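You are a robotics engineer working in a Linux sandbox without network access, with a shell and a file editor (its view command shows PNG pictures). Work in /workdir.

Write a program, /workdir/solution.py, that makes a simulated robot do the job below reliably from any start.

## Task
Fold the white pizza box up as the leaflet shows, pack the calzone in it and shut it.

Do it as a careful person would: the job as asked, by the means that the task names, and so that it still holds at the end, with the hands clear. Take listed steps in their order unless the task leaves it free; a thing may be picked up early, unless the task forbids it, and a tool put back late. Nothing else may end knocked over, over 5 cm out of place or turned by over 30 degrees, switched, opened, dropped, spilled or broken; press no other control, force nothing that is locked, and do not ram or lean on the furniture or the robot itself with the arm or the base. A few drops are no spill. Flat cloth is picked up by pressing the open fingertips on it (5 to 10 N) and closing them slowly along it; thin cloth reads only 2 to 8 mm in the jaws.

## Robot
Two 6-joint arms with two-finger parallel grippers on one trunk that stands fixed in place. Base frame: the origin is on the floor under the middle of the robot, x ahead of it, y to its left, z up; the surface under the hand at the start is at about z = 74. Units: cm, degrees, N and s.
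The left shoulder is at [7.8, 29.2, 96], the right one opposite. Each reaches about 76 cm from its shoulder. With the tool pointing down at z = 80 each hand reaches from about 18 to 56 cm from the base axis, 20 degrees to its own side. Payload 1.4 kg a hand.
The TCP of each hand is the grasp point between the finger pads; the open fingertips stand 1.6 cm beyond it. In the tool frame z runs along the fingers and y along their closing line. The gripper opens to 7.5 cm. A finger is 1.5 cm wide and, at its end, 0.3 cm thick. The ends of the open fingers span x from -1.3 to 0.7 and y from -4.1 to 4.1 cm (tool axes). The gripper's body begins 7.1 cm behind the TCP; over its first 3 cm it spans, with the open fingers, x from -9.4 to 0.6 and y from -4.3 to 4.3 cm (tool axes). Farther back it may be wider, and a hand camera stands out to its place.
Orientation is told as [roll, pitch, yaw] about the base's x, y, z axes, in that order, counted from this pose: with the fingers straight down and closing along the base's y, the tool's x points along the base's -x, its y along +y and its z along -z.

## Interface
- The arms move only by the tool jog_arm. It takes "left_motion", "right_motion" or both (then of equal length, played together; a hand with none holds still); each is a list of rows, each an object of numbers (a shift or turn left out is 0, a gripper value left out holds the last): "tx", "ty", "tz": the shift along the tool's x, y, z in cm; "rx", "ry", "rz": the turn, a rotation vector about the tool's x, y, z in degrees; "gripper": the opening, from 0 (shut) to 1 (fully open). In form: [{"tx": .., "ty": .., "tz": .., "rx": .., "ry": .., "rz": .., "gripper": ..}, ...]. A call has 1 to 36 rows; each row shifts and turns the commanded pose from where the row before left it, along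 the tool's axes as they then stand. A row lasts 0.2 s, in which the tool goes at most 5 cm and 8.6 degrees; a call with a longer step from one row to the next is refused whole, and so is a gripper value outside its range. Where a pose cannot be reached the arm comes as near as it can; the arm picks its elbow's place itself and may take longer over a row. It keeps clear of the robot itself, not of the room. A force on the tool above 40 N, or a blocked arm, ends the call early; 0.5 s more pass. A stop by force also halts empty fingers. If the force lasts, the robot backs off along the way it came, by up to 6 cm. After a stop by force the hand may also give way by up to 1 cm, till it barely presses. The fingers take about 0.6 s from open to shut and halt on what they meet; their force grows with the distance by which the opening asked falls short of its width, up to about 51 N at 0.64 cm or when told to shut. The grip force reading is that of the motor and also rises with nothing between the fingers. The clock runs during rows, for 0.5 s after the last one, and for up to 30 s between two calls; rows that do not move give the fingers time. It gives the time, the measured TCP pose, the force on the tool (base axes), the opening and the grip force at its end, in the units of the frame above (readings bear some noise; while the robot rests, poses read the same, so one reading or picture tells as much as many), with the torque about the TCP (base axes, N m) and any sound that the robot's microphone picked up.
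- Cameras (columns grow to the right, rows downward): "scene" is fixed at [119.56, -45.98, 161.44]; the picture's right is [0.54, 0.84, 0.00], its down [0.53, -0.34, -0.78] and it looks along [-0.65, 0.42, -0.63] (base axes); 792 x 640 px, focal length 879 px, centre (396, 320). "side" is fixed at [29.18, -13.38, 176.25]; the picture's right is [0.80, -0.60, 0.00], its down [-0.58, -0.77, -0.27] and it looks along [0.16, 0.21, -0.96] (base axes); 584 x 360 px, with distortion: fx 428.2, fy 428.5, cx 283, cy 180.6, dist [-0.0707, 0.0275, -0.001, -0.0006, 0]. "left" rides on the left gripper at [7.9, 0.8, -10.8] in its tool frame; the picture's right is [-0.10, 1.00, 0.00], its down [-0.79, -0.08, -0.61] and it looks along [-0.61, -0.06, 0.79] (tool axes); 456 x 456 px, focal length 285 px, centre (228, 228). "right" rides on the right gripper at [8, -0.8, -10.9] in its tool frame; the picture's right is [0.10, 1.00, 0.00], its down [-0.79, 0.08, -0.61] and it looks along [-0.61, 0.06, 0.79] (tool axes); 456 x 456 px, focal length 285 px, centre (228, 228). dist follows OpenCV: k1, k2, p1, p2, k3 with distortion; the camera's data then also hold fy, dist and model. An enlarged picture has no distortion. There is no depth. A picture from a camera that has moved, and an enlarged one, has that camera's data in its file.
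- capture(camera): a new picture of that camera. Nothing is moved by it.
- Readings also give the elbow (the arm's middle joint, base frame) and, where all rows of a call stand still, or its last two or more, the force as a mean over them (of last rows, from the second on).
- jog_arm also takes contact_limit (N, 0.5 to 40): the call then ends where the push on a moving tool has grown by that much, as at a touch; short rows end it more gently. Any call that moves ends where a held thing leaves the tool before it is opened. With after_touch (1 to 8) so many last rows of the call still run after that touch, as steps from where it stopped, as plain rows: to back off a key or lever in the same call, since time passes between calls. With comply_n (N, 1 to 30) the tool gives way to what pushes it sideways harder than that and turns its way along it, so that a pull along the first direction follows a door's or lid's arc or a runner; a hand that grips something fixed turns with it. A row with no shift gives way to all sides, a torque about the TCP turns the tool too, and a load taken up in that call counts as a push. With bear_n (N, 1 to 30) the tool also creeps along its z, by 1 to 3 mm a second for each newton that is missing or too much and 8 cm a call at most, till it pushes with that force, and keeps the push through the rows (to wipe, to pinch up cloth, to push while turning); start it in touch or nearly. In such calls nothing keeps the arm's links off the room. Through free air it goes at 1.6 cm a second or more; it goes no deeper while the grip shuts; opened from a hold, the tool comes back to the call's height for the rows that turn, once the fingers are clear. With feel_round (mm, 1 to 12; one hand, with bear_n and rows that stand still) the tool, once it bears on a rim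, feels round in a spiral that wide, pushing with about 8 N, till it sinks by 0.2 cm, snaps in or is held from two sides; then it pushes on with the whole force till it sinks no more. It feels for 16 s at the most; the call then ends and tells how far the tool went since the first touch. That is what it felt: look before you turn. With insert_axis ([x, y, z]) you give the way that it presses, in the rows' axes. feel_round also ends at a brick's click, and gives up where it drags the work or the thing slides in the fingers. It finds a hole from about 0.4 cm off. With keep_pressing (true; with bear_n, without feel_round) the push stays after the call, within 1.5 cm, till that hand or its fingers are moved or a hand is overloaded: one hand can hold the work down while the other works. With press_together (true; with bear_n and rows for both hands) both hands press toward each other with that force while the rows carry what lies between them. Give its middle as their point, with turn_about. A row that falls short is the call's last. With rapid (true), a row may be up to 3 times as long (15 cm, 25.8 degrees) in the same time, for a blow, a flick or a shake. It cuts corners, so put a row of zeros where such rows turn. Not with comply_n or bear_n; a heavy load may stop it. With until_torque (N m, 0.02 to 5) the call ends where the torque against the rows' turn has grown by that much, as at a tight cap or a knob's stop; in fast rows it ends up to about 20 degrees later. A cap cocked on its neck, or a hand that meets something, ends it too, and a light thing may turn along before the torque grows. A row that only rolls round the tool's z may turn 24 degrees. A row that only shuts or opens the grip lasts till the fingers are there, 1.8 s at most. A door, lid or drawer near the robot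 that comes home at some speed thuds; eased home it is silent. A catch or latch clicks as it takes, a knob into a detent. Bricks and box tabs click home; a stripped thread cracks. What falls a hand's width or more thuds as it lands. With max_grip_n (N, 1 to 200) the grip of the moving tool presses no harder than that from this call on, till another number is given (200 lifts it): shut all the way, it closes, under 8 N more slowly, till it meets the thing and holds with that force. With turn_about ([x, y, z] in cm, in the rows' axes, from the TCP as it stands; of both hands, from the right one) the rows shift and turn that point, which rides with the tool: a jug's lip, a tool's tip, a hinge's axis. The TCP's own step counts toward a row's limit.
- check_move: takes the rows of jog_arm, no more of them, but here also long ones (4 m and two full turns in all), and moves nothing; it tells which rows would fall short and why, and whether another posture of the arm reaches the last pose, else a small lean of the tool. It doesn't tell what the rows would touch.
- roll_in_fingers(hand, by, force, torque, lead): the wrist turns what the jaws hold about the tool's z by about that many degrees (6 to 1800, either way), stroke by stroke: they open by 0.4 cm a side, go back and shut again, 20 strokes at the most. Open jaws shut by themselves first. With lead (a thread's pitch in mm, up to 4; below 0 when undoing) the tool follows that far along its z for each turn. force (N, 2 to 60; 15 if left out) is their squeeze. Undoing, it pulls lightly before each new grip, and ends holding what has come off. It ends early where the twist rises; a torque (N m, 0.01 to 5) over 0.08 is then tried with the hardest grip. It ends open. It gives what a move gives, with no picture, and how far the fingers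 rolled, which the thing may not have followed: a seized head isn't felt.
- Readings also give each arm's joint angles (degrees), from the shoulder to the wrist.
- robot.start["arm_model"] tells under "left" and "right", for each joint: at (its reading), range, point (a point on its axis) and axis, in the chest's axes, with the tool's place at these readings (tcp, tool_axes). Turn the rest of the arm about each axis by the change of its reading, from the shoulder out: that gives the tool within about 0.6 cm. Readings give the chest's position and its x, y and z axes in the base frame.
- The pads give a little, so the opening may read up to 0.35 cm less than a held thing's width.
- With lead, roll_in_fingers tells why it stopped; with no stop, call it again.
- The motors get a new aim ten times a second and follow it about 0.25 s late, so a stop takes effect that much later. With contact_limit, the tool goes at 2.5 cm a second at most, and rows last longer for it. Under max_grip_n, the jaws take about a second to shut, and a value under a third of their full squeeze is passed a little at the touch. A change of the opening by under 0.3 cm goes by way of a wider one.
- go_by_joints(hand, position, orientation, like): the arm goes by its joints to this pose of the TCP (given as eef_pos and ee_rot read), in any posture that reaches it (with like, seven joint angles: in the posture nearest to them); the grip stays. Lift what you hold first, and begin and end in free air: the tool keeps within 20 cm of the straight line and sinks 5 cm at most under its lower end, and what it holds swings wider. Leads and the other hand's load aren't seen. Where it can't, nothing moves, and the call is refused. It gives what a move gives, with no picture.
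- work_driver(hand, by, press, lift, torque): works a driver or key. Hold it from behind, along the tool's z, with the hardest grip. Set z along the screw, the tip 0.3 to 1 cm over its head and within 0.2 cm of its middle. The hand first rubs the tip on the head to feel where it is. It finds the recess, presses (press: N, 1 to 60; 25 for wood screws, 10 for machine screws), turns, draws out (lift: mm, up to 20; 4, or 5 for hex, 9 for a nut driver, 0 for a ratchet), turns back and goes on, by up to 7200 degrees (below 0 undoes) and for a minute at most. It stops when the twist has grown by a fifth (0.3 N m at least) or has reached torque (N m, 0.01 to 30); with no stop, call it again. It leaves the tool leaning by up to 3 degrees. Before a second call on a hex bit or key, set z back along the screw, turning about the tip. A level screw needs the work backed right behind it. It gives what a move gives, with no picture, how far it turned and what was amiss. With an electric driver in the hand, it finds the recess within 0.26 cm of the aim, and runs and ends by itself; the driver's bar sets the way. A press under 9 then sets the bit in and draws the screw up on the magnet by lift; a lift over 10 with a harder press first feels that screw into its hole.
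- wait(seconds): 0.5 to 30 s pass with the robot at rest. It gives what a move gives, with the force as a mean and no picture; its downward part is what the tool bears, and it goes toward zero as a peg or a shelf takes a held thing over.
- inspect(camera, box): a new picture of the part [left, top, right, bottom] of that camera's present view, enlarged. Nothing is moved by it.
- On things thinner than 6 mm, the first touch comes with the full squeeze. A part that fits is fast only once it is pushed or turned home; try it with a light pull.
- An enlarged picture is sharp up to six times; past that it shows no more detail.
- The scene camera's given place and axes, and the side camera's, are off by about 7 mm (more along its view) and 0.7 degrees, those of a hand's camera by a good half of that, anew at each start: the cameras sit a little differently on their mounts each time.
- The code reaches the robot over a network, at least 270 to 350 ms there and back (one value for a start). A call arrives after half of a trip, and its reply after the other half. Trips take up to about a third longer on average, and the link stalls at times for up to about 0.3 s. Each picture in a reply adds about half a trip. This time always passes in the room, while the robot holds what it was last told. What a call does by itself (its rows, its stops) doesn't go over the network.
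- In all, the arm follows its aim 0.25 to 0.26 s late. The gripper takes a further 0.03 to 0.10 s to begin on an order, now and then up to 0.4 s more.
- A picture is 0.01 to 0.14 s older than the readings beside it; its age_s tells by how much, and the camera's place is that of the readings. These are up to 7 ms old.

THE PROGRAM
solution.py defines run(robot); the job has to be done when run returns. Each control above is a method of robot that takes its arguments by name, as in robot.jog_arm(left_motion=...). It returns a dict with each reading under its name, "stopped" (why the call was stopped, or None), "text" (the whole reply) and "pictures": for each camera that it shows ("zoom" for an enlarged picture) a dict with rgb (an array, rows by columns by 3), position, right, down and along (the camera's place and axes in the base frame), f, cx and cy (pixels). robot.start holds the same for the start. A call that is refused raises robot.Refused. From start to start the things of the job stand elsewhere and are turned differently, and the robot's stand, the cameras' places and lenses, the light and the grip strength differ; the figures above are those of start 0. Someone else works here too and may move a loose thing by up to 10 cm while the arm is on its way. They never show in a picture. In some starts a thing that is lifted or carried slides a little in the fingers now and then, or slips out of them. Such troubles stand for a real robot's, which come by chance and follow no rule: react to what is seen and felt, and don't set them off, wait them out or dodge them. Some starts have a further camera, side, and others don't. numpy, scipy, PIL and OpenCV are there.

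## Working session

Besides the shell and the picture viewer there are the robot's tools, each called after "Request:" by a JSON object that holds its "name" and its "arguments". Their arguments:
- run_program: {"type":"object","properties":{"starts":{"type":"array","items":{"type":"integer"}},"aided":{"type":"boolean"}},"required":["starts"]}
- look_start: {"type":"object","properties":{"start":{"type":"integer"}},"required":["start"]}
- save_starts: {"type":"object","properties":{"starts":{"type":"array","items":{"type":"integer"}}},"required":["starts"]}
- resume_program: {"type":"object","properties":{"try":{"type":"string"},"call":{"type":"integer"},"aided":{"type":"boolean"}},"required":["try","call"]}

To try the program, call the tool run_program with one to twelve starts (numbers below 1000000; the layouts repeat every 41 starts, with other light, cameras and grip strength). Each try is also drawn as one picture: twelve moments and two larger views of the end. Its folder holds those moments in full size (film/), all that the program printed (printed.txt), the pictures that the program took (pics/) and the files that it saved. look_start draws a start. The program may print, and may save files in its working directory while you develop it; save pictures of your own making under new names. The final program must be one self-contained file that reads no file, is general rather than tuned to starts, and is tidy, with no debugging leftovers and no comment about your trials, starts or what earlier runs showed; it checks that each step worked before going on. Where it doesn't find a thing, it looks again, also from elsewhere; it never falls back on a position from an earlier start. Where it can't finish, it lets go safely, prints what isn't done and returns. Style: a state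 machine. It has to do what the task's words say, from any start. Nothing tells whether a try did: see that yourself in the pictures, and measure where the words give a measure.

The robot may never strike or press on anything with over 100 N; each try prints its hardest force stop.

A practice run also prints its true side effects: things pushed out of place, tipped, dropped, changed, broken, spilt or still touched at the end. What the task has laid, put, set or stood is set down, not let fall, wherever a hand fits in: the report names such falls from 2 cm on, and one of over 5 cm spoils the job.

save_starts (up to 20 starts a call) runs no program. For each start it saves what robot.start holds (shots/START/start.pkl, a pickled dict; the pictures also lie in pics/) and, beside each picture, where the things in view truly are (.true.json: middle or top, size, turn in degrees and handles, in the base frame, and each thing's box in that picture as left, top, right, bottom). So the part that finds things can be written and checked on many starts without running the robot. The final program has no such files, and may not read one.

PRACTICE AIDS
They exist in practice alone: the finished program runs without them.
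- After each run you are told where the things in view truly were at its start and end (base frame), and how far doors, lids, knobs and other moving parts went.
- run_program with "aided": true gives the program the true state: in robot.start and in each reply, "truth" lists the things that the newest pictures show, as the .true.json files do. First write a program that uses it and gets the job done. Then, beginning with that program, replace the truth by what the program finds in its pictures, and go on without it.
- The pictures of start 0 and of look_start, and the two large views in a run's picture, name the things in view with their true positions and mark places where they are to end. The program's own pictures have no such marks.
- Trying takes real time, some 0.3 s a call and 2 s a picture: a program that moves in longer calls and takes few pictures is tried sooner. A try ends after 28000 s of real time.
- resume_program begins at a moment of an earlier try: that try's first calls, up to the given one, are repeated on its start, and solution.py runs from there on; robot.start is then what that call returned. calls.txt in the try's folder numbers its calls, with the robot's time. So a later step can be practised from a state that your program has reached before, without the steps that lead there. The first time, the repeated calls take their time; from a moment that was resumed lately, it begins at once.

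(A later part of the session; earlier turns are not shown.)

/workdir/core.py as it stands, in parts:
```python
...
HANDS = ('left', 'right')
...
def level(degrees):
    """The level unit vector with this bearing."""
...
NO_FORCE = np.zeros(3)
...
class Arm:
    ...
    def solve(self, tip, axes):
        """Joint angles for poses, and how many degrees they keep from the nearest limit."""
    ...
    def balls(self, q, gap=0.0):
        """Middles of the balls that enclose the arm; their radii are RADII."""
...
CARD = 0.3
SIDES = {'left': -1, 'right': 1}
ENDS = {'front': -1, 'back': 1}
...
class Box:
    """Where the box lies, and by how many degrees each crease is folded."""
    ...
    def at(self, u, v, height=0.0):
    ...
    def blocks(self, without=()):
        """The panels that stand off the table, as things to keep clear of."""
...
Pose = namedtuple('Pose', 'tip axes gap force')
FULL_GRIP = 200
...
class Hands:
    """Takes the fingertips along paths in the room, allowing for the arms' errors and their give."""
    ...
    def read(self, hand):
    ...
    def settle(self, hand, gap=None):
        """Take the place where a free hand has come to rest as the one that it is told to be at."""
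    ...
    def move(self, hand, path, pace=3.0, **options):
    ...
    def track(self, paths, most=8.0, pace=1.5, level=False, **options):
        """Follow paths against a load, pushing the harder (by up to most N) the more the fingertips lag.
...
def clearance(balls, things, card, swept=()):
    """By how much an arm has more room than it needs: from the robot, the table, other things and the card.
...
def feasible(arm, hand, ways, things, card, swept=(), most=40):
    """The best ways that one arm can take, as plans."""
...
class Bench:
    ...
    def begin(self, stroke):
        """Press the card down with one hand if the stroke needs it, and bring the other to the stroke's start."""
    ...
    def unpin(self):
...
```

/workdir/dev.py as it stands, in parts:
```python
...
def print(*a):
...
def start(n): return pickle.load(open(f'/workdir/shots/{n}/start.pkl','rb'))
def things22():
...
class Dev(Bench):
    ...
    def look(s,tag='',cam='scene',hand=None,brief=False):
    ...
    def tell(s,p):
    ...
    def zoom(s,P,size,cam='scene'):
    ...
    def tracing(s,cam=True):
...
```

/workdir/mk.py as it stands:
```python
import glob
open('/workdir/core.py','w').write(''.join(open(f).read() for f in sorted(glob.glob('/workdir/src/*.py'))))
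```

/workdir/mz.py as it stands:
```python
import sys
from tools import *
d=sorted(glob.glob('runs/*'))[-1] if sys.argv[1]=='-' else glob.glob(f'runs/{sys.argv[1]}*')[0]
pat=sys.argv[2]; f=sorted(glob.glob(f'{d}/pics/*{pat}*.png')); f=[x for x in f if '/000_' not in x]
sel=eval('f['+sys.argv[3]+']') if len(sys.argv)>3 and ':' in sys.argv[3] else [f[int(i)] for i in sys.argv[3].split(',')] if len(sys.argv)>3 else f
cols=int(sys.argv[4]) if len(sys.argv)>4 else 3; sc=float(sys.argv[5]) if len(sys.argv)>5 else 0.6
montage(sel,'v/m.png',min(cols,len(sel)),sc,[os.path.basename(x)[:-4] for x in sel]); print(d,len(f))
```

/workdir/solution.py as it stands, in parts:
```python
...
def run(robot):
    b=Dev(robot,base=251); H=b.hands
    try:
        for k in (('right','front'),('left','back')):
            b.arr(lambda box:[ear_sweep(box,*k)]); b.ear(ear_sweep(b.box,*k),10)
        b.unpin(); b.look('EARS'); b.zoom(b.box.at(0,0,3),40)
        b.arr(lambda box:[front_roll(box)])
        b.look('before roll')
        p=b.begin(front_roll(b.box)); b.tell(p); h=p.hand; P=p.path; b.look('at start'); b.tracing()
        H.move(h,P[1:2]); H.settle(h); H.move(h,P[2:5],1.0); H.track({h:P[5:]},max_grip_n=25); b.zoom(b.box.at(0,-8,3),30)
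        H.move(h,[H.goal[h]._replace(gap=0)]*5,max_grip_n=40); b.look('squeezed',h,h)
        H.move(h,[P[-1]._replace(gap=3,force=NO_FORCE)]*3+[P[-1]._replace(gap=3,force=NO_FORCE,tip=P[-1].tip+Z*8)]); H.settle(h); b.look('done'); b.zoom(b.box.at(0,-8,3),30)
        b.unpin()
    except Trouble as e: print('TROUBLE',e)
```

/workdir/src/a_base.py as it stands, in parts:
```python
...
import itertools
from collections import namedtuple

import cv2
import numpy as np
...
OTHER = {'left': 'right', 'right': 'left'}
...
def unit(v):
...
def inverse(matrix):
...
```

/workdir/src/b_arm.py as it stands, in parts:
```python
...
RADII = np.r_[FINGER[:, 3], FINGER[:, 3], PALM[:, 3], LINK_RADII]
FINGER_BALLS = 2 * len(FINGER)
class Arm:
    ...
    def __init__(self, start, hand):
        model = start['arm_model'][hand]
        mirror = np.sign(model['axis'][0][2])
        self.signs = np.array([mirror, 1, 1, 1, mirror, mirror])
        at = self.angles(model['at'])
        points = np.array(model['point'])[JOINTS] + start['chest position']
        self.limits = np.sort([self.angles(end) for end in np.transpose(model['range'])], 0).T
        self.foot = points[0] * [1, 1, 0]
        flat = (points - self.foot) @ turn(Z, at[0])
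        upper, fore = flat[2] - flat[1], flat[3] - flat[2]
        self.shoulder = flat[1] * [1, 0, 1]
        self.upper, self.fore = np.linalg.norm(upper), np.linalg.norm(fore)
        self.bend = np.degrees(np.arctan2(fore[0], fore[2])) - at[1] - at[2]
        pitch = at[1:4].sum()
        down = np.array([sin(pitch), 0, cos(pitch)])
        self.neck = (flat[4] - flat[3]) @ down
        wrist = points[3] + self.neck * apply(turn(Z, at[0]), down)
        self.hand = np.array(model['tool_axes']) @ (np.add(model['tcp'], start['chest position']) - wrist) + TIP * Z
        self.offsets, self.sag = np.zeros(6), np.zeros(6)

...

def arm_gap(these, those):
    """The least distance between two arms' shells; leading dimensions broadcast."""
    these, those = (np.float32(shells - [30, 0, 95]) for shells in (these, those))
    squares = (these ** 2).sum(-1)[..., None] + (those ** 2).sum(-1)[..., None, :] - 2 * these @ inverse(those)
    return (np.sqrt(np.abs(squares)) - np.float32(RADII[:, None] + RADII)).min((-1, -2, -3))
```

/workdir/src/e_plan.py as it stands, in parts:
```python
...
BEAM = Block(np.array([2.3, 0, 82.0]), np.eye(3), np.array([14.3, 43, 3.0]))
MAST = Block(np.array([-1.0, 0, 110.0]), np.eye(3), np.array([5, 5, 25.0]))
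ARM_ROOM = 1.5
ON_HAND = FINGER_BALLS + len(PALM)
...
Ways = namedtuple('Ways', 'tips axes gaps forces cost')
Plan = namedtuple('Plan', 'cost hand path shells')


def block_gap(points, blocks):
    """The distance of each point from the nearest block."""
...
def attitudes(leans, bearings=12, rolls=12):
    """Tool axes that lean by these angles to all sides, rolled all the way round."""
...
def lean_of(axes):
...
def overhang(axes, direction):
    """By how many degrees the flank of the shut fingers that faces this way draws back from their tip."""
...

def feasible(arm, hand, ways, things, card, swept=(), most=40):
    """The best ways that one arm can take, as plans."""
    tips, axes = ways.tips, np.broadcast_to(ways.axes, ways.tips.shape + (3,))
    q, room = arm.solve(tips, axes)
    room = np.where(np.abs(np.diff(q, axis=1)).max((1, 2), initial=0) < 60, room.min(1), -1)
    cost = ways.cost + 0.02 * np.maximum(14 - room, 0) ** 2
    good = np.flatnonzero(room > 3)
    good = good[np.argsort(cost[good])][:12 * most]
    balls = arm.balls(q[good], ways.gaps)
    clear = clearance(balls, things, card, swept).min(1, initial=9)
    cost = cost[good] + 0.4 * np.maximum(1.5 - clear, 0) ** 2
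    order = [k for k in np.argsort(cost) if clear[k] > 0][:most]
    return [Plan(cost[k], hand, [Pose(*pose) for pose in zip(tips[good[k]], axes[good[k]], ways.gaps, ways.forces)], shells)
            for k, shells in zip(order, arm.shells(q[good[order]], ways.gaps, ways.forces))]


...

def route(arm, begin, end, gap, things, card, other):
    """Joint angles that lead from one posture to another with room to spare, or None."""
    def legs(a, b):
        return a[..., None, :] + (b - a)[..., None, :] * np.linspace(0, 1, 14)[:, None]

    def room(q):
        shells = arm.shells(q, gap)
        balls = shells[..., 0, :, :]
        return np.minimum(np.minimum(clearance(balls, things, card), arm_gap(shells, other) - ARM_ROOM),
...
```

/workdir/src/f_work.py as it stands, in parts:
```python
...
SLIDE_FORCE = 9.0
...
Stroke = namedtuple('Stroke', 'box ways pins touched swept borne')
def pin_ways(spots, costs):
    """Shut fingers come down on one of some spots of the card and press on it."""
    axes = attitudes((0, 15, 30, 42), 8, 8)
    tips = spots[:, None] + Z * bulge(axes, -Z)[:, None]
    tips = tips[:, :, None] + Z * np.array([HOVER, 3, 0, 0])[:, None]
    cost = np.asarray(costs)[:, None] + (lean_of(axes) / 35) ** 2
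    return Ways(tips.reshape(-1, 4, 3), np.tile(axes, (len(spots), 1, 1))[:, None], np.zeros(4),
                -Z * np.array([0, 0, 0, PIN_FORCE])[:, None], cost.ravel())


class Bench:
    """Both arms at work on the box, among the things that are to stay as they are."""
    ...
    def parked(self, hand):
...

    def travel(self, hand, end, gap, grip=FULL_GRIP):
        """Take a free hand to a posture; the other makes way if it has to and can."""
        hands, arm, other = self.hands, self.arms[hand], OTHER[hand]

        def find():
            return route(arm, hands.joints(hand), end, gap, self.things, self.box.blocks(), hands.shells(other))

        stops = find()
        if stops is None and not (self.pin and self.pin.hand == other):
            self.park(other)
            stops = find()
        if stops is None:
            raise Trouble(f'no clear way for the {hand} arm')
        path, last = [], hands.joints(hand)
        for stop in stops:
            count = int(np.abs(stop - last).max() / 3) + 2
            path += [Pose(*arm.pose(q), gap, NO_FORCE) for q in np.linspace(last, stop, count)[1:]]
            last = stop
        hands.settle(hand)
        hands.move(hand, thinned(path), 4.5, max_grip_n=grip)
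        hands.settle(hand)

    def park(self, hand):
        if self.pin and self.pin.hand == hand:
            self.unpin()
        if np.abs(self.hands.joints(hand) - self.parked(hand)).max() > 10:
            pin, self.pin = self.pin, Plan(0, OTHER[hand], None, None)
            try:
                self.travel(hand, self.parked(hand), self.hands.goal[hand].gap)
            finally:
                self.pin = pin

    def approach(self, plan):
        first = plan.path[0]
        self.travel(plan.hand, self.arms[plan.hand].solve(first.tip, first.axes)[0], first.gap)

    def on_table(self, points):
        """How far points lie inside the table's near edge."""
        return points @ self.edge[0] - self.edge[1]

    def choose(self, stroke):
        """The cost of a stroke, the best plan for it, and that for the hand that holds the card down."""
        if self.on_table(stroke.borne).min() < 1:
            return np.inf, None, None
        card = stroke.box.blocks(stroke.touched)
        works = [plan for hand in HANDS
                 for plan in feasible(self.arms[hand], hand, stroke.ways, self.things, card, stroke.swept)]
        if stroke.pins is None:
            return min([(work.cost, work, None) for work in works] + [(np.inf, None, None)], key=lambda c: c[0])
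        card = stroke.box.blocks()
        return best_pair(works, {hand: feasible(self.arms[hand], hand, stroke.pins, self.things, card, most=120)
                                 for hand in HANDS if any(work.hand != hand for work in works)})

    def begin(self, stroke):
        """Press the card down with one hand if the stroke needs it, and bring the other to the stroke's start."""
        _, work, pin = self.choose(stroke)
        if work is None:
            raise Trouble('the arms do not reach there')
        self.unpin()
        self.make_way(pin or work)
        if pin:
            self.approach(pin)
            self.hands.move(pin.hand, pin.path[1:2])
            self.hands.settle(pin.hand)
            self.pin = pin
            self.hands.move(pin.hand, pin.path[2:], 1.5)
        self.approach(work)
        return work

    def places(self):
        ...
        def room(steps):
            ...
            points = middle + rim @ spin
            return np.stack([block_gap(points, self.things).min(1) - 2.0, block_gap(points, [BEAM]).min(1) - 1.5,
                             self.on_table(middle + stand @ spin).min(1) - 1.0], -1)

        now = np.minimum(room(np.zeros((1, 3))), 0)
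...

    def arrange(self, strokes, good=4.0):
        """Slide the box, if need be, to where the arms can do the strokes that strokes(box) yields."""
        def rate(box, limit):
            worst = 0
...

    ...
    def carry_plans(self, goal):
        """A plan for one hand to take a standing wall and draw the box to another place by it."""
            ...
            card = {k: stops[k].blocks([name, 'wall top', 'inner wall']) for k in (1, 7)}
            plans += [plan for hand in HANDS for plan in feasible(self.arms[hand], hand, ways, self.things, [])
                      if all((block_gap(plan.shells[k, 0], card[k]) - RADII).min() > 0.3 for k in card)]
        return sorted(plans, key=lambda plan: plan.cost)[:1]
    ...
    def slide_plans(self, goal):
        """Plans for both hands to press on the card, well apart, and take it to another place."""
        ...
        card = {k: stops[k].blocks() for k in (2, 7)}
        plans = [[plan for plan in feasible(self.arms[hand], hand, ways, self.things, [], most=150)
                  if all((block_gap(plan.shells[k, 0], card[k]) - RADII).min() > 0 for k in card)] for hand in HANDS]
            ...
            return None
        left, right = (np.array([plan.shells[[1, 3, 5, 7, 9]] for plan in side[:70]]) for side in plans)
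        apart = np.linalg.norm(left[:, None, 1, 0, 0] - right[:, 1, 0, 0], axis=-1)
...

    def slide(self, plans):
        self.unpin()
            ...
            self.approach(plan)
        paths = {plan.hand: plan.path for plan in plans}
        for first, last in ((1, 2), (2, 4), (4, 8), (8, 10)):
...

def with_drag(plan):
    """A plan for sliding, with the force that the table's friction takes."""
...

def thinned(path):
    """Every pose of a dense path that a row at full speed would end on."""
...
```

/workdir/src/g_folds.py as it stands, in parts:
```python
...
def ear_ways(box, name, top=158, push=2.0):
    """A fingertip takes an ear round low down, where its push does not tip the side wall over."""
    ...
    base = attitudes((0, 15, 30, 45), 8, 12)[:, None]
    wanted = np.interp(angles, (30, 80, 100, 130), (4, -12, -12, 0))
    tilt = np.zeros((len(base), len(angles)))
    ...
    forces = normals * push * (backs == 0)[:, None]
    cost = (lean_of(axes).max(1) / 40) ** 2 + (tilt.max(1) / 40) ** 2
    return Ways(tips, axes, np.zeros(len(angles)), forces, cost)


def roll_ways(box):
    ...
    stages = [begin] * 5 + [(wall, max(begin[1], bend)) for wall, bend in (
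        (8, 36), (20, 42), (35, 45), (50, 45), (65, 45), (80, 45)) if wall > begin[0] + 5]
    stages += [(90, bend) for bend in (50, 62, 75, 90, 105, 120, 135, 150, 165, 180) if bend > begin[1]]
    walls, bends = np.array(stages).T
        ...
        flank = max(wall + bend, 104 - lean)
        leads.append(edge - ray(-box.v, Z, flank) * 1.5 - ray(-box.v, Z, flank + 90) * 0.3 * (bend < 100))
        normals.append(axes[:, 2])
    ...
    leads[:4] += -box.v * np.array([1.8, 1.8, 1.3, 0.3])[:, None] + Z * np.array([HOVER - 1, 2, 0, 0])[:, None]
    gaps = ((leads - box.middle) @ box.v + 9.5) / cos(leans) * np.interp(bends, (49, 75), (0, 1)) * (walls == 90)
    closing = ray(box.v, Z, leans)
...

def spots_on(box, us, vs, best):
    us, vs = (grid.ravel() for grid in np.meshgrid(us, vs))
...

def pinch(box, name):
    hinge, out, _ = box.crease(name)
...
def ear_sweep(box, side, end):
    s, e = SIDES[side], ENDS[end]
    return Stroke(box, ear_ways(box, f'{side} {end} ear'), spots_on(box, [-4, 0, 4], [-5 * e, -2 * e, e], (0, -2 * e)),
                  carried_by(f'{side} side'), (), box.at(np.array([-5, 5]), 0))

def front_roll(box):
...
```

```bash
cd /workdir && python3 - <<'E'
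def sub(f,a,b,n=1):
    s=open(f).read(); assert a in s,(f,a); open(f,'w').write(s.replace(a,b,n))
f='src/f_work.py'
sub(f,"block_gap(points, [BEAM]).min(1) - 1.5,\n","block_gap(points, [BEAM]).min(1) - 1.5,\n                             np.linalg.norm(points[..., :2], axis=-1).min(1) - COLUMN - 1.5,\n")
sub('src/e_plan.py',"ARM_ROOM =","COLUMN = 8.5\nARM_ROOM =")
f='src/g_folds.py'
sub(f,"np.interp(angles, (30, 80, 100, 130), (4, -12, -12, 0))","np.interp(angles, (60, 100, 130), (-18, -12, 0))")
sub(f,"    cost = (lean_of(axes).max(1) / 40) ** 2 + (tilt.max(1) / 40) ** 2\n","    cost = (lean_of(axes).max(1) / 40) ** 2 + (tilt.max(1) / 40) ** 2\n    cost += (np.minimum(overhang(axes, normals), 0) ** 2).mean(1) / 12 ** 2\n")
E
python3 mk.py; cat > t8.py <<'E'
from dev import *
from builtins import print
st=start(22)
class R: start=st
b=Bench(Hands(R,st)); b.things=things22(); b.edge=(level(45),14)
A={'left side':88,'right side':88,'inner wall':28}
for x,y,yaw in ((38.5,2.6,48),(36,6,48),(36,6,35),(34,10,30),(40,8,48),(40,12,48),(42,4,48),(36,0,35),(38,10,60)):
  b.box=Box((x,y),yaw,A)
  print(x,y,yaw,[f'{s[0]}{e[0]} {b.choose(ear_sweep(b.box,s,e))[0]:.1f}' for s in SIDES for e in ENDS])
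E
python3 t8.py; sed -i 's/base=251/base=269/' solution.py
```

```text
38.5 2.6 48 ['lf 1.3', 'lb inf', 'rf inf', 'rb 2.2']
36 6 48 ['lf 1.1', 'lb inf', 'rf inf', 'rb 2.3']
36 6 35 ['lf 0.9', 'lb inf', 'rf inf', 'rb 2.2']
34 10 30 ['lf 0.9', 'lb inf', 'rf 5.1', 'rb 1.4']
40 8 48 ['lf 2.6', 'lb inf', 'rf inf', 'rb 2.2']
40 12 48 ['lf 5.4', 'lb inf', 'rf inf', 'rb 2.7']
42 4 48 ['lf 2.8', 'lb 4.1', 'rf inf', 'rb 2.2']
36 0 35 ['lf 0.9', 'lb inf', 'rf inf', 'rb 2.1']
38 10 60 ['lf 6.5', 'lb inf', 'rf 4.7', 'rb 2.6']
```

```bash
cd /workdir && cat > why.py <<'E'
from dev import *
from builtins import print
def why(b,k):
    card=k.box.blocks(k.touched); out=[]
    for h in HANDS:
        arm=b.arms[h]; w=k.ways; axes=np.broadcast_to(w.axes,w.tips.shape+(3,))
        q,room=arm.solve(w.tips,axes); r=room.min(1); j=np.abs(np.diff(q,axis=1)).max((1,2))<60; best=np.argmax(r)
        m=np.argmin(room[best]); lim=np.minimum(q[best,m]-arm.limits[:,0],arm.limits[:,1]-q[best,m])
        P=feasible(arm,h,w,b.things,card,k.swept)
        s=f'{h[0]}: ik {((r>3)&j).sum()}/{len(r)} best {r.max():.0f}@{m} j{lim.argmin()+1}:{lim.min():.0f} clear {len(P)}'
        g=(r>3)&j
        if g.any() and not P:
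            B=arm.balls(q[g],w.gaps); f=lambda t,c,sw:clearance(B,t,c,sw).min(1).max()
            s+=f' [none {f([],[],()):.1f} things {f(b.things,[],()):.1f} card {f([],card,()):.1f} swept {f([],[],k.swept):.1f}]'
        if k.pins is not None: s+=f' pins {len(feasible(arm,h,k.pins,b.things,k.box.blocks(),most=120))}'
        out.append(s)
    print('  ',' | '.join(out),'=> %.1f'%b.choose(k)[0])
def bench(n=22):
    st=start(n)
    class R: start=st
    b=Bench(Hands(R,st)); b.things=things22(); b.edge=(level(45),14); return b
E
cat > t8.py <<'E'
from why import *
b=bench(); A={'left side':88,'right side':88,'inner wall':28}
print(b.arms['left'].limits.T)
for x,y,yaw in ((38.5,2.6,48),(36,6,48),(34,10,30),(40,8,48)):
  b.box=Box((x,y),yaw,A); print(x,y,yaw)
  for k in (('right','front'),('left','back')): why(b,ear_sweep(b.box,*k))
E
python3 t8.py
```

```text
[[-173.  -88.    2.  -88.    2. -118.]
 [ 148.  118.  175.   88.  178.  118.]]
38.5 2.6 48
   l: ik 0/300 best -2@9 j4:25 clear 0 pins 120 | r: ik 0/300 best -52@5 j4:11 clear 0 pins 120 => inf
   l: ik 121/300 best 35@6 j3:35 clear 0 [none -0.2 things -0.2 card -0.8 swept -0.2] pins 120 | r: ik 81/300 best 20@15 j4:32 clear 0 [none -1.4 things -1.4 card -1.4 swept -1.4] pins 120 => inf
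36 6 48
   l: ik 16/300 best 13@9 j4:40 clear 12 pins 120 | r: ik 0/300 best -55@5 j4:10 clear 0 pins 120 => inf
   l: ik 119/300 best 29@6 j3:29 clear 0 [none -1.4 things -1.4 card -2.1 swept -1.4] pins 120 | r: ik 61/300 best 14@15 j4:24 clear 0 [none -3.0 things -3.0 card -3.0 swept -3.0] pins 120 => inf
34 10 30
   l: ik 38/300 best 20@8 j4:49 clear 22 pins 120 | r: ik 0/300 best -32@0 j3:12 clear 0 pins 120 => 5.1
   l: ik 76/300 best 17@7 j3:17 clear 0 [none -3.3 things -3.3 card -3.3 swept -3.3] pins 120 | r: ik 0/300 best -18@11 j4:3 clear 0 pins 120 => inf
40 8 48
   l: ik 2/300 best 6@9 j4:33 clear 2 pins 120 | r: ik 0/300 best -93@5 j4:11 clear 0 pins 120 => inf
   l: ik 115/300 best 33@9 j3:33 clear 1 pins 120 | r: ik 3/300 best 5@15 j4:17 clear 0 [none -4.9 things -4.9 card -4.9 swept -4.9] pins 120 => inf
```

```bash
cd /workdir && python3 - <<'E'
def sub(f,a,b,n=1):
    s=open(f).read(); assert a in s,(f,a); open(f,'w').write(s.replace(a,b,n))
def cut(f,a,b,new):
    s=open(f).read(); i=s.index(a); j=s.index(b,i) if b else len(s); open(f,'w').write(s[:i]+new+s[j:])
sub('src/a_base.py',"from collections import namedtuple\n","from collections import namedtuple\nfrom functools import cached_property\n")
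f='src/b_arm.py'
cut(f,"def arm_gap",None,'''def arm_gap(these, those, radii=RADII):
    """The least distance between two arms' shells; leading dimensions broadcast."""
    these, those = (np.float32(shells - [30, 0, 95]) for shells in (these, those))
    squares = (these ** 2).sum(-1)[..., None] + (those ** 2).sum(-1)[..., None, :] - 2 * these @ inverse(those)
    return (np.sqrt(np.abs(squares)) - np.float32(radii[:, None] + radii)).min((-1, -2, -3))
''')
f='src/e_plan.py'
sub(f,"Plan = namedtuple('Plan', 'cost hand path shells')\n",'''BULKY = FINGER_BALLS + np.array([4, 5, 8, 9, 10, 11, 13])


class Plan:
    """One of the ways, as one arm would take it."""

    def __init__(self, cost, arm, ways, q, balls):
        self.cost, self.arm, self.hand, self.ways, self.q, self.balls = cost, arm, arm.name, ways, q, balls

    @cached_property
    def path(self):
        return [Pose(*pose) for pose in zip(*self.arm.pose(self.q), self.ways.gaps, self.ways.forces)]

    @cached_property
    def shells(self):
        return self.arm.shells(self.q, self.ways.gaps, self.ways.forces)
''')
sub('src/b_arm.py',"        model = start['arm_model'][hand]\n","        self.name, model = hand, start['arm_model'][hand]\n")
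cut(f,"def feasible","def route",'''def feasible(arm, ways, things, card, swept=(), most=40):
    """The best ways that one arm can take, as plans."""
    q, room = arm.solve(ways.tips, np.broadcast_to(ways.axes, ways.tips.shape + (3,)))
    room = np.where(np.abs(np.diff(q, axis=1)).max((1, 2), initial=0) < 60, room.min(1), -1)
    cost = ways.cost + 0.02 * np.maximum(14 - room, 0) ** 2
    good = np.flatnonzero(room > 3)
    good = good[np.argsort(cost[good])][:max(400, most)]
    balls = arm.balls(q[good], ways.gaps)
    clear = clearance(balls, things, card, swept).min(1, initial=9)
    cost = cost[good] + 0.4 * np.maximum(1.5 - clear, 0) ** 2
    return [Plan(cost[k], arm, ways, q[good[k]], balls[k]) for k in np.argsort(cost) if clear[k] > 0][:most]


def crowding(gaps):
    """The cost of two arms coming this near."""
    return np.where(gaps > ARM_ROOM, 0.25 * np.maximum(4.5 - gaps, 0) ** 2, np.inf)


def best_pair(these, those, moments, extra=0.0):
    """The best two plans, one from each list, that keep the arms apart; the second's moments match the first's."""
    best = (np.inf, None, None)
    if not these or not those:
        return best
    a, b = (np.array([plan.balls[:, None, BULKY] for plan in plans]) for plans in (these, those))
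    costs = np.add.outer([plan.cost for plan in these], [plan.cost for plan in those]) + extra
    rough = np.min([arm_gap(a[:, None, k], b[:, moments[k]], RADII[BULKY])
                    for k in np.linspace(0, len(moments) - 1, 5).round().astype(int)], 0)
    least = costs + crowding(rough)
    for i, j in zip(*np.unravel_index(np.argsort(least, None)[:150], least.shape)):
        if least[i, j] + 0.3 >= best[0]:
            break
        cost = costs[i, j] + crowding(arm_gap(these[i].shells, those[j].shells[moments]).min())
        if cost < best[0]:
            best = (cost, these[i], those[j])
    return best


''')
f='src/f_work.py'
sub(f,"axes = attitudes((0, 15, 30, 42), 8, 8)\n    tips = spots","axes = attitudes((0, 20, 40), 8, 6)\n    tips = spots")
cut(f,"        card = stroke.box.blocks(stroke.touched)","    def begin",'''        best, card = (np.inf, None, None), stroke.box.blocks(stroke.touched)
        for hand in HANDS:
            works = feasible(self.arms[hand], stroke.ways, self.things, card, stroke.swept, 30)
            if works and works[0].cost < best[0]:
                choice = (works[0].cost, works[0], None)
                if stroke.pins:
                    pins = feasible(self.arms[OTHER[hand]], stroke.pins, self.things, stroke.box.blocks(), most=600)
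                    choice = best_pair(works, pins, [-1] * len(works[0].q))
                best = min(best, choice, key=lambda choice: choice[0])
        return best

''')
sub(f,"feasible(self.arms[hand], hand, ways, self.things, [])","feasible(self.arms[hand], ways, self.things, [])")
sub(f,"plan.shells[k, 0], card[k]","plan.balls[k], card[k]",2)
sub(f,"feasible(self.arms[hand], hand, ways, self.things, [], most=150)","feasible(self.arms[hand], ways, self.things, [], most=150)")
sub(f,"axes = attitudes((0, 15, 30, 42), 8, 8)\n        spots","axes = attitudes((0, 20, 40), 8, 6)\n        spots")
cut(f,"        left, right = (np.array([plan.shells","    def slide(",'''        left, right = (np.array([plan.balls[2, 0] for plan in side]) for side in plans)
        apart = np.linalg.norm(left[:, None] - right, axis=-1)
        cost, *pair = best_pair(*plans, np.arange(len(stops)), np.where(apart > 9, np.maximum(4 - apart / 4, 0) ** 2, np.inf))
        return pair if np.isfinite(cost) else None

''')
sub(f,"paths = {plan.hand: plan.path for plan in plans}","paths = {plan.hand: with_drag(plan.path) for plan in plans}")
cut(f,"def with_drag","def thinned",'''def with_drag(path):
    """A path for sliding, with the force that the table's friction takes."""
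    return [pose._replace(force=pose.force + unit(pose.tip - path[k - 1].tip) * 0.5 * SLIDE_FORCE * (4 <= k < 8))
            for k, pose in enumerate(path)]


''')
cut(f,"    def travel(self","        def find","""    def travel(self, hand, end, gap, grip=FULL_GRIP, polite=True):
        \"\"\"Take a free hand to a posture; the other makes way if it has to and can.\"\"\"
        hands, arm, other = self.hands, self.arms[hand], OTHER[hand]

""")
sub(f,"if stops is None and not (self.pin and self.pin.hand == other):","if stops is None and polite and not (self.pin and self.pin.hand == other):")
cut(f,"            pin, self.pin = self.pin, Plan(0","    def approach","            self.travel(hand, self.parked(hand), self.hands.goal[hand].gap, polite=False)\n\n")
cut(f,"        first = plan.path[0]\n","    def on_table","        self.travel(plan.hand, plan.q[0], plan.path[0].gap)\n\n")
f='src/g_folds.py'
cut(f,"def spots_on","def pinch(",'''def spots_on(box, us, vs, best, more=()):
    us, vs = np.array(list(itertools.product(us, vs)) + list(more)).T
    return pin_ways(box.at(us, vs, CARD), (np.hypot(us - best[0], vs - best[1]) / 8) ** 2)


''')
sub(f,"    return Stroke(box, ear_ways(box, f'{side} {end} ear'), spots_on(box, [-4, 0, 4], [-5 * e, -2 * e, e], (0, -2 * e)),\n                  carried","    pins = spots_on(box, [-4.5, 0, 4.5], [-5 * e, 0, 4 * e], (0, 0), [(-4 * s, 12 * e), (-4, -12 * e), (4, -12 * e)])\n    return Stroke(box, ear_ways(box, f'{side} {end} ear'), pins, carried")
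sub('why.py',"feasible(arm,h,w","feasible(arm,w"); sub('why.py',"feasible(arm,h,k.pins","feasible(arm,k.pins")
E
python3 mk.py; cat > t8.py <<'E'
from why import *
b=bench(); A={'left side':88,'right side':88,'inner wall':28}
for x,y,yaw in ((38.5,2.6,48),(36,6,48),(36,6,35),(34,10,30),(40,8,48),(40,12,48),(42,4,48),(36,0,35),(38,10,60)):
  b.box=Box((x,y),yaw,A); t=time.time()
  print(x,y,yaw,[f'{s[0]}{e[0]} {b.choose(ear_sweep(b.box,s,e))[0]:.1f}' for s in SIDES for e in ENDS],round(time.time()-t,1))
t=time.time(); print(b.slide_plans(Box((36,6),45,A)),time.time()-t); print(b.carry_plans(Box((36,6),45,A)),time.time()-t)
E
python3 t8.py
```

```text
38.5 2.6 48 ['lf 1.3', 'lb inf', 'rf inf', 'rb 2.5'] 0.4
36 6 48 ['lf 1.0', 'lb inf', 'rf 6.5', 'rb 2.8'] 0.6
36 6 35 ['lf 1.2', 'lb inf', 'rf inf', 'rb 2.2'] 0.5
34 10 30 ['lf 1.4', 'lb inf', 'rf 5.0', 'rb 1.7'] 0.5
40 8 48 ['lf 3.1', 'lb 6.8', 'rf 9.3', 'rb 2.9'] 0.4
40 12 48 ['lf 5.7', 'lb 6.8', 'rf 7.9', 'rb 2.9'] 0.3
42 4 48 ['lf 3.4', 'lb 4.8', 'rf inf', 'rb 2.6'] 0.4
36 0 35 ['lf 1.3', 'lb inf', 'rf inf', 'rb 2.3'] 0.4
38 10 60 ['lf 5.7', 'lb inf', 'rf 5.0', 'rb 2.8'] 0.3
[<core.Plan object at 0x7fa3856bbb50>, <core.Plan object at 0x7fa3856c6fd0>] 0.2406446933746338
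[<core.Plan object at 0x7fa3856bbf50>] 0.283585786819458
```

```bash
cd /workdir && sed -i 's/def arrange(self, strokes, good=4.0)/def arrange(self, strokes, good=5.5)/' src/f_work.py && python3 mk.py
```

```text
(no output)
```

Request:
{"name": "resume_program", "arguments": {"try": "039_start22", "call": 269, "aided": true}}

```text
start 22: the program ran to its end; ended at 844 s after 135 calls; force stops 0; side effects: none; picture: runs/040_start22/film.png
truly, at the start (base frame, cm): white pizza box middle [38.5, 2.6, 74.1], turned 48.0 degrees; calzone middle [62.6, -18.0, 76.7], turned -144.0 degrees; white pizza box inside top [38.4, 2.7, 74.3], turned 48.0 degrees; white pizza box back wall middle [29.8, 10.5, 74.1], turned to -0.0 degrees (shut 90.0, open 0.0); white pizza box right back ear middle [37.4, 18.9, 74.1], turned to 0.0 degrees (shut 90.0, open 0.0); white pizza box lid middle [21.4, 18.1, 74.1], turned to 0.0 degrees (shut 90.0, open 0.0); white pizza box right lid wing middle [28.1, 26.0, 74.1], turned to 0.0 degrees (shut 90.0, open 0.0); white pizza box left back ear middle [22.2, 2.1, 74.1], turned to 0.0 degrees (shut 90.0, open 0.0); white pizza box right side middle [46.1, 11.0, 74.1], turned to 0.0 degrees (shut 90.0, open 0.0); white pizza box left lid wing middle [14.2, 10.7, 74.1], turned to 0.0 degrees (shut 90.0, open 0.0); white pizza box left side middle [30.9, -5.8, 74.1], turned to 0.0 degrees (shut 90.0, open 0.0); white pizza box left front ear middle [39.6, -13.7, 74.1], turned to -0.0 degrees (shut 90.0, open 0.0); white pizza box lid flap middle [13.4, 25.4, 74.1], turned to 0.0 degrees (shut 90.0, open 0.0); white pizza box front wall middle [47.3, -5.4, 74.1], turned to -0.0 degrees (shut 90.0, open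 0.0); white pizza box right front ear middle [54.8, 3.1, 74.1], turned to -0.0 degrees (shut 90.0, open 0.0); white pizza box wall top middle [49.5, -7.4, 74.1], turned to -0.0 degrees (shut 90.0, open 0.0)
truly, at the end (base frame, cm): white pizza box middle [38.1, 3.7, 74.1], turned 39.0 degrees; calzone middle [62.6, -18.0, 76.7], turned -144.0 degrees; white pizza box inside top [38.0, 3.9, 74.3], turned 39.0 degrees; white pizza box left front ear middle [38.9, -6.8, 77.1], turned to 93.1 degrees (shut 90.0, open 0.0); white pizza box right back ear middle [37.3, 14.1, 77.0], turned to 95.6 degrees (shut 90.0, open 0.0); white pizza box left back ear middle [27.9, 6.7, 77.1], turned to 91.9 degrees (shut 90.0, open 0.0); white pizza box right front ear middle [48.2, 0.8, 77.0], turned to 93.2 degrees (shut 90.0, open 0.0); white pizza box front wall middle [45.6, -5.4, 74.2], turned to 0.0 degrees (shut 90.0, open 0.0); white pizza box left side middle [31.2, -1.9, 76.8], turned to 84.5 degrees (shut 90.0, open 0.0); white pizza box right side middle [44.9, 9.4, 76.8], turned to 85.1 degrees (shut 90.0, open 0.0); white pizza box wall top middle [47.5, -7.7, 74.2], turned to 3.1 degrees (shut 90.0, open 0.0); white pizza box back wall middle [30.6, 12.9, 74.2], turned to 0.0 degrees (shut 90.0, open 0.0); white pizza box inner wall middle [49.1, -9.7, 75.5], turned to 27.2 degrees (shut 90.0, open 0.0); white pizza box lid middle [23.4, 21.6, 74.2], turned to -0.0 degrees (shut 90.0, open 0.0); white pizza box left lid wing middle [15.2, 15.3, 74.2], turned to 0.1 degrees (shut 90.0, open 0.0); white pizza box right lid wing middle [31.1, 28.4, 74.2], turned to 0.1 degrees (shut 90.0, open 0.0)
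truly, parts that move: white pizza box back wall turns from 90 (shut) to 0 (open) degrees: -0 at the start, -0.1 to 1.3 on the way, 0 at the end; white pizza box right back ear turns from 90 (shut) to 0 (open) degrees: 0 at the start, 0 to 95.8 on the way, 95.6 at the end; white pizza box lid turns from 90 (shut) to 0 (open) degrees: 0 at the start, -0.2 to 1.2 on the way, -0 at the end; white pizza box right lid wing turns from 90 (shut) to 0 (open) degrees: 0 at the start, 0 to 0.1 on the way, 0.1 at the end; white pizza box left back ear turns from 90 (shut) to 0 (open) degrees: 0 at the start, -43.1 to 155 on the way, 91.9 at the end; white pizza box right side turns from 90 (shut) to 0 (open) degrees: 0 at the start, 0 to 92 on the way, 85.1 at the end; white pizza box left lid wing turns from 90 (shut) to 0 (open) degrees: 0 at the start, 0 to 0.2 on the way, 0.1 at the end; white pizza box left side turns from 90 (shut) to 0 (open) degrees: 0 at the start, 0 to 88.7 on the way, 84.5 at the end
```

```bash
cd /workdir; ./lg | cut -c1-190
```

```text
/workdir/runs/040_start22
#270 t602   box(37.8,3.8,62.6,0) wt=3 iw=26 ls=80 lfe=93 lbe=-40 rs=81 rfe=-32 rbe=96
   left cost 3.1 z [-0.27 -0.26 -0.93] x [ 0.03  0.96 -0.28] pin (array([-4.5 ,  5.  ,  0.57]), array([ 0.16, -0.3 , -0.94]))
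#294 t640 top l tip(6.6 -5.5 2.1) goal(6.5 -5.1 2.0) F(-2 -4 -1) g0.0 box(37.8,3.8,62.6,0) wt=3 iw=26 ls=80 lfe=93 lbe=-40 rs=87 rfe=156 rbe=96
#297 t654 folded  box(37.8,3.8,62.6,0) wt=3 iw=26 ls=80 lfe=93 lbe=-40 rs=84 rfe=93 rbe=96
  slid to [46.8  9.8 74. ] 78.5924245621816 19
#304 t696 slid  box(46.6,9.4,78.3,0) wt=3 iw=26 ls=82 lfe=93 lbe=-39 rs=84 rfe=93 rbe=96
   right cost 2.4 z [ 0.42 -0.27 -0.87] x [-0.31 -0.94  0.15] pin (array([4.5 , 0.  , 0.52]), array([-0.33, -0.07, -0.94]))
#325 t730 top r tip(-6.9 5.1 1.8) goal(-6.5 5.0 2.0) F(-0 1 -1) g0.0 box(46.6,9.4,78.3,0) wt=3 iw=26 ls=86 lfe=93 lbe=155 rs=84 rfe=93 rbe=96
#328 t744 folded  box(46.6,9.4,78.4,0) wt=3 iw=26 ls=84 lfe=93 lbe=92 rs=84 rfe=93 rbe=96
#330 t747 EARS  box(46.6,9.4,78.4,0) wt=3 iw=26 ls=84 lfe=93 lbe=92 rs=84 rfe=93 rbe=96
  slid to [37.6  3.4 74. ] 38.38432987553384 7
#337 t774 slid  box(38.1,3.8,39.4,0) wt=3 iw=26 ls=84 lfe=93 lbe=92 rs=85 rfe=93 rbe=96
#338 t774 before roll  box(38.1,3.8,39.4,0) wt=3 iw=26 ls=84 lfe=93 lbe=92 rs=85 rfe=93 rbe=96
   right cost 1.0 z [ 0.34  0.38 -0.86] x [-0.94  0.14 -0.31] pin (array([-0.  ,  3.  ,  0.47]), array([ 0.03, -0.34, -0.94]))
#343 t785 at start  box(38.1,3.8,39.4,0) wt=3 iw=26 ls=84 lfe=93 lbe=92 rs=85 rfe=93 rbe=96
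#347 F[0.3 1.6 2.2] tip [ -0.3 -18.4   3.5] lag [ 0.3 -0.4  0.1] fw=6 wt=7 iw=36 
#349 F[0.3 1.7 2.4] tip [ -0.4 -16.7   5.3] lag [ 0.4 -0.4  0.5] fw=13 wt=11 iw=45 
#351 F[0.3 1.2 3.2] tip [ -0.3 -16.7   5.4] lag [ 0.3 -0.4  0.4]  
#353 F[0.6 1.  3.1] tip [ -0.2 -16.8   5.8] lag [ 0.2 -0.3  0. ] iw=46 
#355 F[-0.1  0.7  2.1] tip [  0.5 -14.3   8. ] lag [-0.5 -0.4 -0.3] fw=0 wt=3 iw=27 
#357 F[-0.3  0.2  1.8] tip [  0.2 -14.3   8. ] lag [-0.2 -0.4 -0.3]  
#359 F[-0.4  0.1  1.3] tip [ -0.  -12.5   8.8] lag [ 0.  -0.1  0.1]  
#361 F[-0.3 -0.1  1.4] tip [ -0.3 -10.4   9.1] lag [0.3 0.1 0.5]  
#363 F[-0.2 -0.1  1.2] tip [-0.2 -8.2  9.2] lag [0.2 0.3 0.4]  
#365 F[-0.1  0.3  0.3] tip [-0.5 -5.9  8.2] lag [ 0.6 -0.2  0.7]  
#367 F[0.  0.  1.4] tip [-0.4 -6.   8.2] lag [ 0.5 -0.1  0.6]  
#369 F[ 0.1 -0.1  1.9] tip [-0.2 -6.   8.6] lag [ 0.2 -0.1  0.3]  
#371 F[ 0.1 -0.5  0.3] tip [ 0.5 -6.7  8.3] lag [-0.4  0.3 -0.6]  
#373 F[-0.1 -0.2  0.3] tip [ 0.2 -6.7  7.8] lag [-0.2  0.3 -0. ]  
#375 F[ 0.  -0.6  0. ] tip [ 0.  -7.7  6.1] lag [0.1 0.5 0.2]  
#377 F[ 0.1 -0.7  0.2] tip [ 0.  -8.   4.8] lag [0.  1.  0.3]  
#379 F[0.1 0.1 0.6] tip [ 0.  -7.7  4.8] lag [0.  0.7 0.3]  
#381 F[0.1 0.3 0.8] tip [ 0.  -7.2  5. ] lag [0.  0.2 0.1]  
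#383 F[0.3 0.6 0.1] tip [ 0.3 -7.2  4.3] lag [-0.2  0.1 -0.4]  
#385 F[ 0.3  0.4 -0.1] tip [ 0.3 -7.1  3.5] lag [-0.2 -0.2 -0.4]  
#387 F[-0.2  0.2  1.6] tip [ 0.2 -7.5  2.4] lag [-0.1 -0.1  0.2]  
#389 F[-0.4  0.   2.4] tip [ 0.5 -7.8  2.6] lag [-0.4 -0.1 -0.3]  
#391 F[-0.5  0.2  2.6] tip [ 0.6 -8.5  2.6] lag [-0.5  0.1 -0.5]  
#393 F[-0.5  0.1  1.9] tip [ 0.4 -8.3  2.5] lag [-0.4 -0.  -0.4]  
#395 F[-0.2  0.1  1.9] tip [ 0.4 -8.8  2.5] lag [-0.3 -0.  -0.5]  
#397 F[-0.2  0.1  1.2] tip [ 0.4 -8.9  2.3] lag [-0.3  0.1 -0.4]  
#400 t838 squeezed r tip(0.3 -8.9 2.4) goal(0.1 -8.8 2.0) F(1 -0 0) g0.0 box(38.1,3.7,39.4,0) wt=3 iw=27 ls=84 lfe=93 lbe=92 rs=85 rfe=93 rbe=96
#402 t840 done  box(38.1,3.7,39.4,0) wt=3 iw=27 ls=84 lfe=93 lbe=92 rs=85 rfe=93 rbe=96
```

```bash
cd /workdir && python3 - <<'E'
def sub(f,a,b,n=1):
    s=open(f).read(); assert a in s,(f,a); open(f,'w').write(s.replace(a,b,n))
f='src/g_folds.py'
sub(f,"(8, 36), (20, 42), (35, 45), (50, 45), (65, 45), (80, 45))","(7, 45), (13, 62), (26, 68), (40, 70), (54, 70), (68, 70), (80, 70))")
sub(f,"(50, 62, 75, 90, 105,","(74, 88, 104,")
sub(f,"flank) * 1.5 -","flank) * min(2.0, 0.6 + wall / 8) -")
sub(f,"np.interp(bends, (49, 75), (0, 1))","np.interp(bends, (60, 88), (0, 1))")
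E
python3 mk.py; cat > solution.py <<'E'
import sys; sys.path.insert(0,'/workdir')
from dev import *
def run(robot):
    b=Dev(robot,base=338); H=b.hands
    try:
        p=b.begin(front_roll(b.box)); b.tell(p); h=p.hand; P=p.path; b.look('at start'); b.tracing()
        H.move(h,P[1:2]); H.settle(h); H.move(h,P[2:5],1.0); H.track({h:P[5:]},max_grip_n=25); b.zoom(b.box.at(0,-8,3),30)
        H.move(h,[H.goal[h]._replace(gap=0)]*5,max_grip_n=40); b.look('squeezed',h,h)
        H.move(h,[P[-1]._replace(gap=3,force=NO_FORCE)]*3+[P[-1]._replace(gap=3,force=NO_FORCE,tip=P[-1].tip+Z*8)]); H.settle(h); b.look('done'); b.zoom(b.box.at(0,-8,3),30)
        b.unpin()
    except Trouble as e: print('TROUBLE',e)
E
```

```text
(no output)
```

Request:
{"name": "resume_program", "arguments": {"try": "040_start22", "call": 338, "aided": true}}

```text
start 22: the program ran to its end; ended at 840 s after 61 calls; force stops 0; side effects: none; picture: runs/041_start22/film.png
truly, at the start (base frame, cm): white pizza box middle [38.5, 2.6, 74.1], turned 48.0 degrees; calzone middle [62.6, -18.0, 76.7], turned -144.0 degrees; white pizza box inside top [38.4, 2.7, 74.3], turned 48.0 degrees; white pizza box back wall middle [29.8, 10.5, 74.1], turned to -0.0 degrees (shut 90.0, open 0.0); white pizza box right back ear middle [37.4, 18.9, 74.1], turned to 0.0 degrees (shut 90.0, open 0.0); white pizza box lid middle [21.4, 18.1, 74.1], turned to 0.0 degrees (shut 90.0, open 0.0); white pizza box right lid wing middle [28.1, 26.0, 74.1], turned to 0.0 degrees (shut 90.0, open 0.0); white pizza box left back ear middle [22.2, 2.1, 74.1], turned to 0.0 degrees (shut 90.0, open 0.0); white pizza box right side middle [46.1, 11.0, 74.1], turned to 0.0 degrees (shut 90.0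, open 0.0); white pizza box left lid wing middle [14.2, 10.7, 74.1], turned to 0.0 degrees (shut 90.0, open 0.0); white pizza box left side middle [30.9, -5.8, 74.1], turned to 0.0 degrees (shut 90.0, open 0.0); white pizza box left front ear middle [39.6, -13.7, 74.1], turned to -0.0 degrees (shut 90.0, open 0.0); white pizza box lid flap middle [13.4, 25.4, 74.1], turned to 0.0 degrees (shut 90.0, open 0.0); white pizza box front wall middle [47.3, -5.4, 74.1], turned to -0.0 degrees (shut 90.0, open 0.0); white pizza box right front ear middle [54.8, 3.1, 74.1], turned to -0.0 degrees (shut 90.0, open 0.0); white pizza box wall top middle [49.5, -7.4, 74.1], turned to -0.0 degrees (shut 90.0, open 0.0)
truly, at the end (base frame, cm): white pizza box middle [38.1, 3.7, 74.1], turned 39.0 degrees; calzone middle [62.6, -18.0, 76.7], turned -144.0 degrees; white pizza box inside top [38.0, 3.9, 74.3], turned 39.0 degrees; white pizza box left front ear middle [38.9, -6.8, 77.1], turned to 93.1 degrees (shut 90.0, open 0.0); white pizza box right back ear middle [37.3, 14.1, 77.0], turned to 95.6 degrees (shut 90.0, open 0.0); white pizza box left back ear middle [27.9, 6.7, 77.1], turned to 91.9 degrees (shut 90.0, open 0.0); white pizza box right front ear middle [48.2, 0.8, 77.0], turned to 93.2 degrees (shut 90.0, open 0.0); white pizza box right side middle [44.9, 9.4, 76.8], turned to 85.1 degrees (shut 90.0, open 0.0); white pizza box front wall middle [45.6, -5.4, 74.3], turned to 3.8 degrees (shut 90.0, open 0.0); white pizza box left side middle [31.2, -1.9, 76.8], turned to 84.5 degrees (shut 90.0, open 0.0); white pizza box inner wall middle [48.9, -9.5, 76.3], turned to 35.5 degrees (shut 90.0, open 0.0); white pizza box back wall middle [30.6, 12.9, 74.2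], turned to 0.0 degrees (shut 90.0, open 0.0); white pizza box wall top middle [47.5, -7.7, 74.5], turned to 2.9 degrees (shut 90.0, open 0.0); white pizza box lid middle [23.4, 21.6, 74.2], turned to -0.0 degrees (shut 90.0, open 0.0); white pizza box right lid wing middle [31.1, 28.4, 74.2], turned to 0.1 degrees (shut 90.0, open 0.0); white pizza box left lid wing middle [15.2, 15.4, 74.2], turned to 0.1 degrees (shut 90.0, open 0.0)
truly, parts that move: white pizza box back wall turns from 90 (shut) to 0 (open) degrees: -0 at the start, -0.1 to 0.2 on the way, 0 at the end; white pizza box right back ear turns from 90 (shut) to 0 (open) degrees: 0 at the start, 0 to 95.7 on the way, 95.6 at the end; white pizza box lid turns from 90 (shut) to 0 (open) degrees: 0 at the start, -0.2 to 0.1 on the way, -0 at the end; white pizza box right lid wing turns from 90 (shut) to 0 (open) degrees: 0 at the start, 0 to 0.1 on the way, 0.1 at the end; white pizza box left back ear turns from 90 (shut) to 0 (open) degrees: 0 at the start, -40.1 to 155 on the way, 91.9 at the end; white pizza box right side turns from 90 (shut) to 0 (open) degrees: 0 at the start, 0 to 92 on the way, 85.1 at the end; white pizza box left lid wing turns from 90 (shut) to 0 (open) degrees: 0 at the start, 0 to 0.1 on the way, 0.1 at the end; white pizza box left side turns from 90 (shut) to 0 (open) degrees: 0 at the start, 0 to 88.7 on the way, 84.5 at the end
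```

```bash
cd /workdir; ./lg | cut -c1-190; python3 mz.py - zoom : 2 0.8
```

```text
/workdir/runs/041_start22
#339 t775   box(38.1,3.8,39.4,0) wt=3 iw=26 ls=84 lfe=93 lbe=92 rs=85 rfe=93 rbe=96
   right cost 1.2 z [ 0.34  0.38 -0.86] x [-0.94  0.14 -0.31] pin (array([-0.  ,  3.  ,  0.47]), array([ 0.03, -0.34, -0.94]))
#344 t786 at start  box(38.1,3.8,39.4,0) wt=3 iw=26 ls=84 lfe=93 lbe=92 rs=85 rfe=93 rbe=96
#348 F[0.7 2.5 1.2] tip [ -0.3 -18.2   4.3] lag [ 0.3 -0.  -0.2] fw=3 wt=9 iw=42 
#350 F[0.8 3.1 0.4] tip [ -0.2 -16.1   5. ] lag [0.2 0.1 0.2] fw=7 wt=14 iw=58 
#352 F[0.6 3.3 0.8] tip [ -0.2 -14.3   6. ] lag [0.2 0.2 0.7] fw=16 wt=16 iw=68 
#354 F[0.4 3.1 1.7] tip [ -0.2 -14.    6.2] lag [ 0.2 -0.1  0.5] fw=18 
#356 F[-0.2  1.3  1.4] tip [  0.1 -11.1   7.7] lag [-0.1 -1.2 -0. ] fw=4 wt=3 iw=36 
#358 F[-0.5  0.   1.7] tip [ -0.  -11.3   7.7] lag [ 0. -1. -0.]  
#360 F[-0.3 -0.3  1.8] tip [ -0.3 -12.    7.6] lag [ 0.3 -0.3  0.1]  
#362 F[-0.2 -0.2  1.3] tip [ -0.  -10.8   8. ] lag [0.  0.4 0.2]  
#364 F[-0.  -0.1  1.1] tip [-0.2 -9.   8. ] lag [0.2 0.5 0.3]  
#366 F[-0.   0.1  1.4] tip [-0.1 -8.7  8.1] lag [0.1 0.2 0.2]  
#368 F[ 0.1 -0.1  1.1] tip [-0.1 -7.1  7.9] lag [0.1 0.2 0.1]  
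#370 F[ 0.3  0.1 -0.3] tip [-0.5 -6.8  6.2] lag [0.5 0.3 0.6]  
#372 F[0.5 0.3 0. ] tip [-0.2 -6.7  6.5] lag [0.2 0.2 0.2]  
#374 F[ 0.5 -0.5  0.1] tip [-0.  -7.8  5.2] lag [0.  0.5 0.2]  
#376 F[ 0.2 -0.2  0.1] tip [ 0.3 -7.7  4.3] lag [-0.3  0.3 -0.2]  
#378 F[0.3 0.1 0.3] tip [ 0.2 -7.7  3.6] lag [-0.1  0.2 -0.1]  
#380 F[-0.1  0.1  1.6] tip [ 0.2 -7.7  3. ] lag [-0.1  0.   0.1]  
#382 F[-0.2  0.1  1.9] tip [ 0.6 -8.1  3.2] lag [-0.5  0.  -0.4]  
#384 F[-0.3  0.   1.6] tip [ 0.3 -8.   3. ] lag [-0.2 -0.  -0.2]  
#386 F[-0.2  0.1  2. ] tip [ 0.4 -8.5  3. ] lag [-0.3  0.1 -0.4]  
#388 F[-0.2  0.1  2.3] tip [ 0.6 -8.9  3.1] lag [-0.5  0.1 -0.6]  
#390 F[-0.2  0.2  1.4] tip [ 0.5 -8.9  2.9] lag [-0.4  0.  -0.5]  
#392 F[-0.   0.2  0.7] tip [ 0.3 -8.9  2.8] lag [-0.2  0.1 -0.3]  
#395 t833 squeezed r tip(0.2 -8.9 2.7) goal(0.1 -8.8 2.5) F(1 0 -1) g0.0 box(38.1,3.7,39.4,0) fw=4 wt=3 iw=36 ls=84 lfe=93 lbe=92 rs=85 rfe=93 rbe=96
#397 t836 done  box(38.1,3.7,39.4,0) fw=4 wt=3 iw=36 ls=84 lfe=93 lbe=92 rs=85 rfe=93 rbe=96
runs/041_start22 2
```

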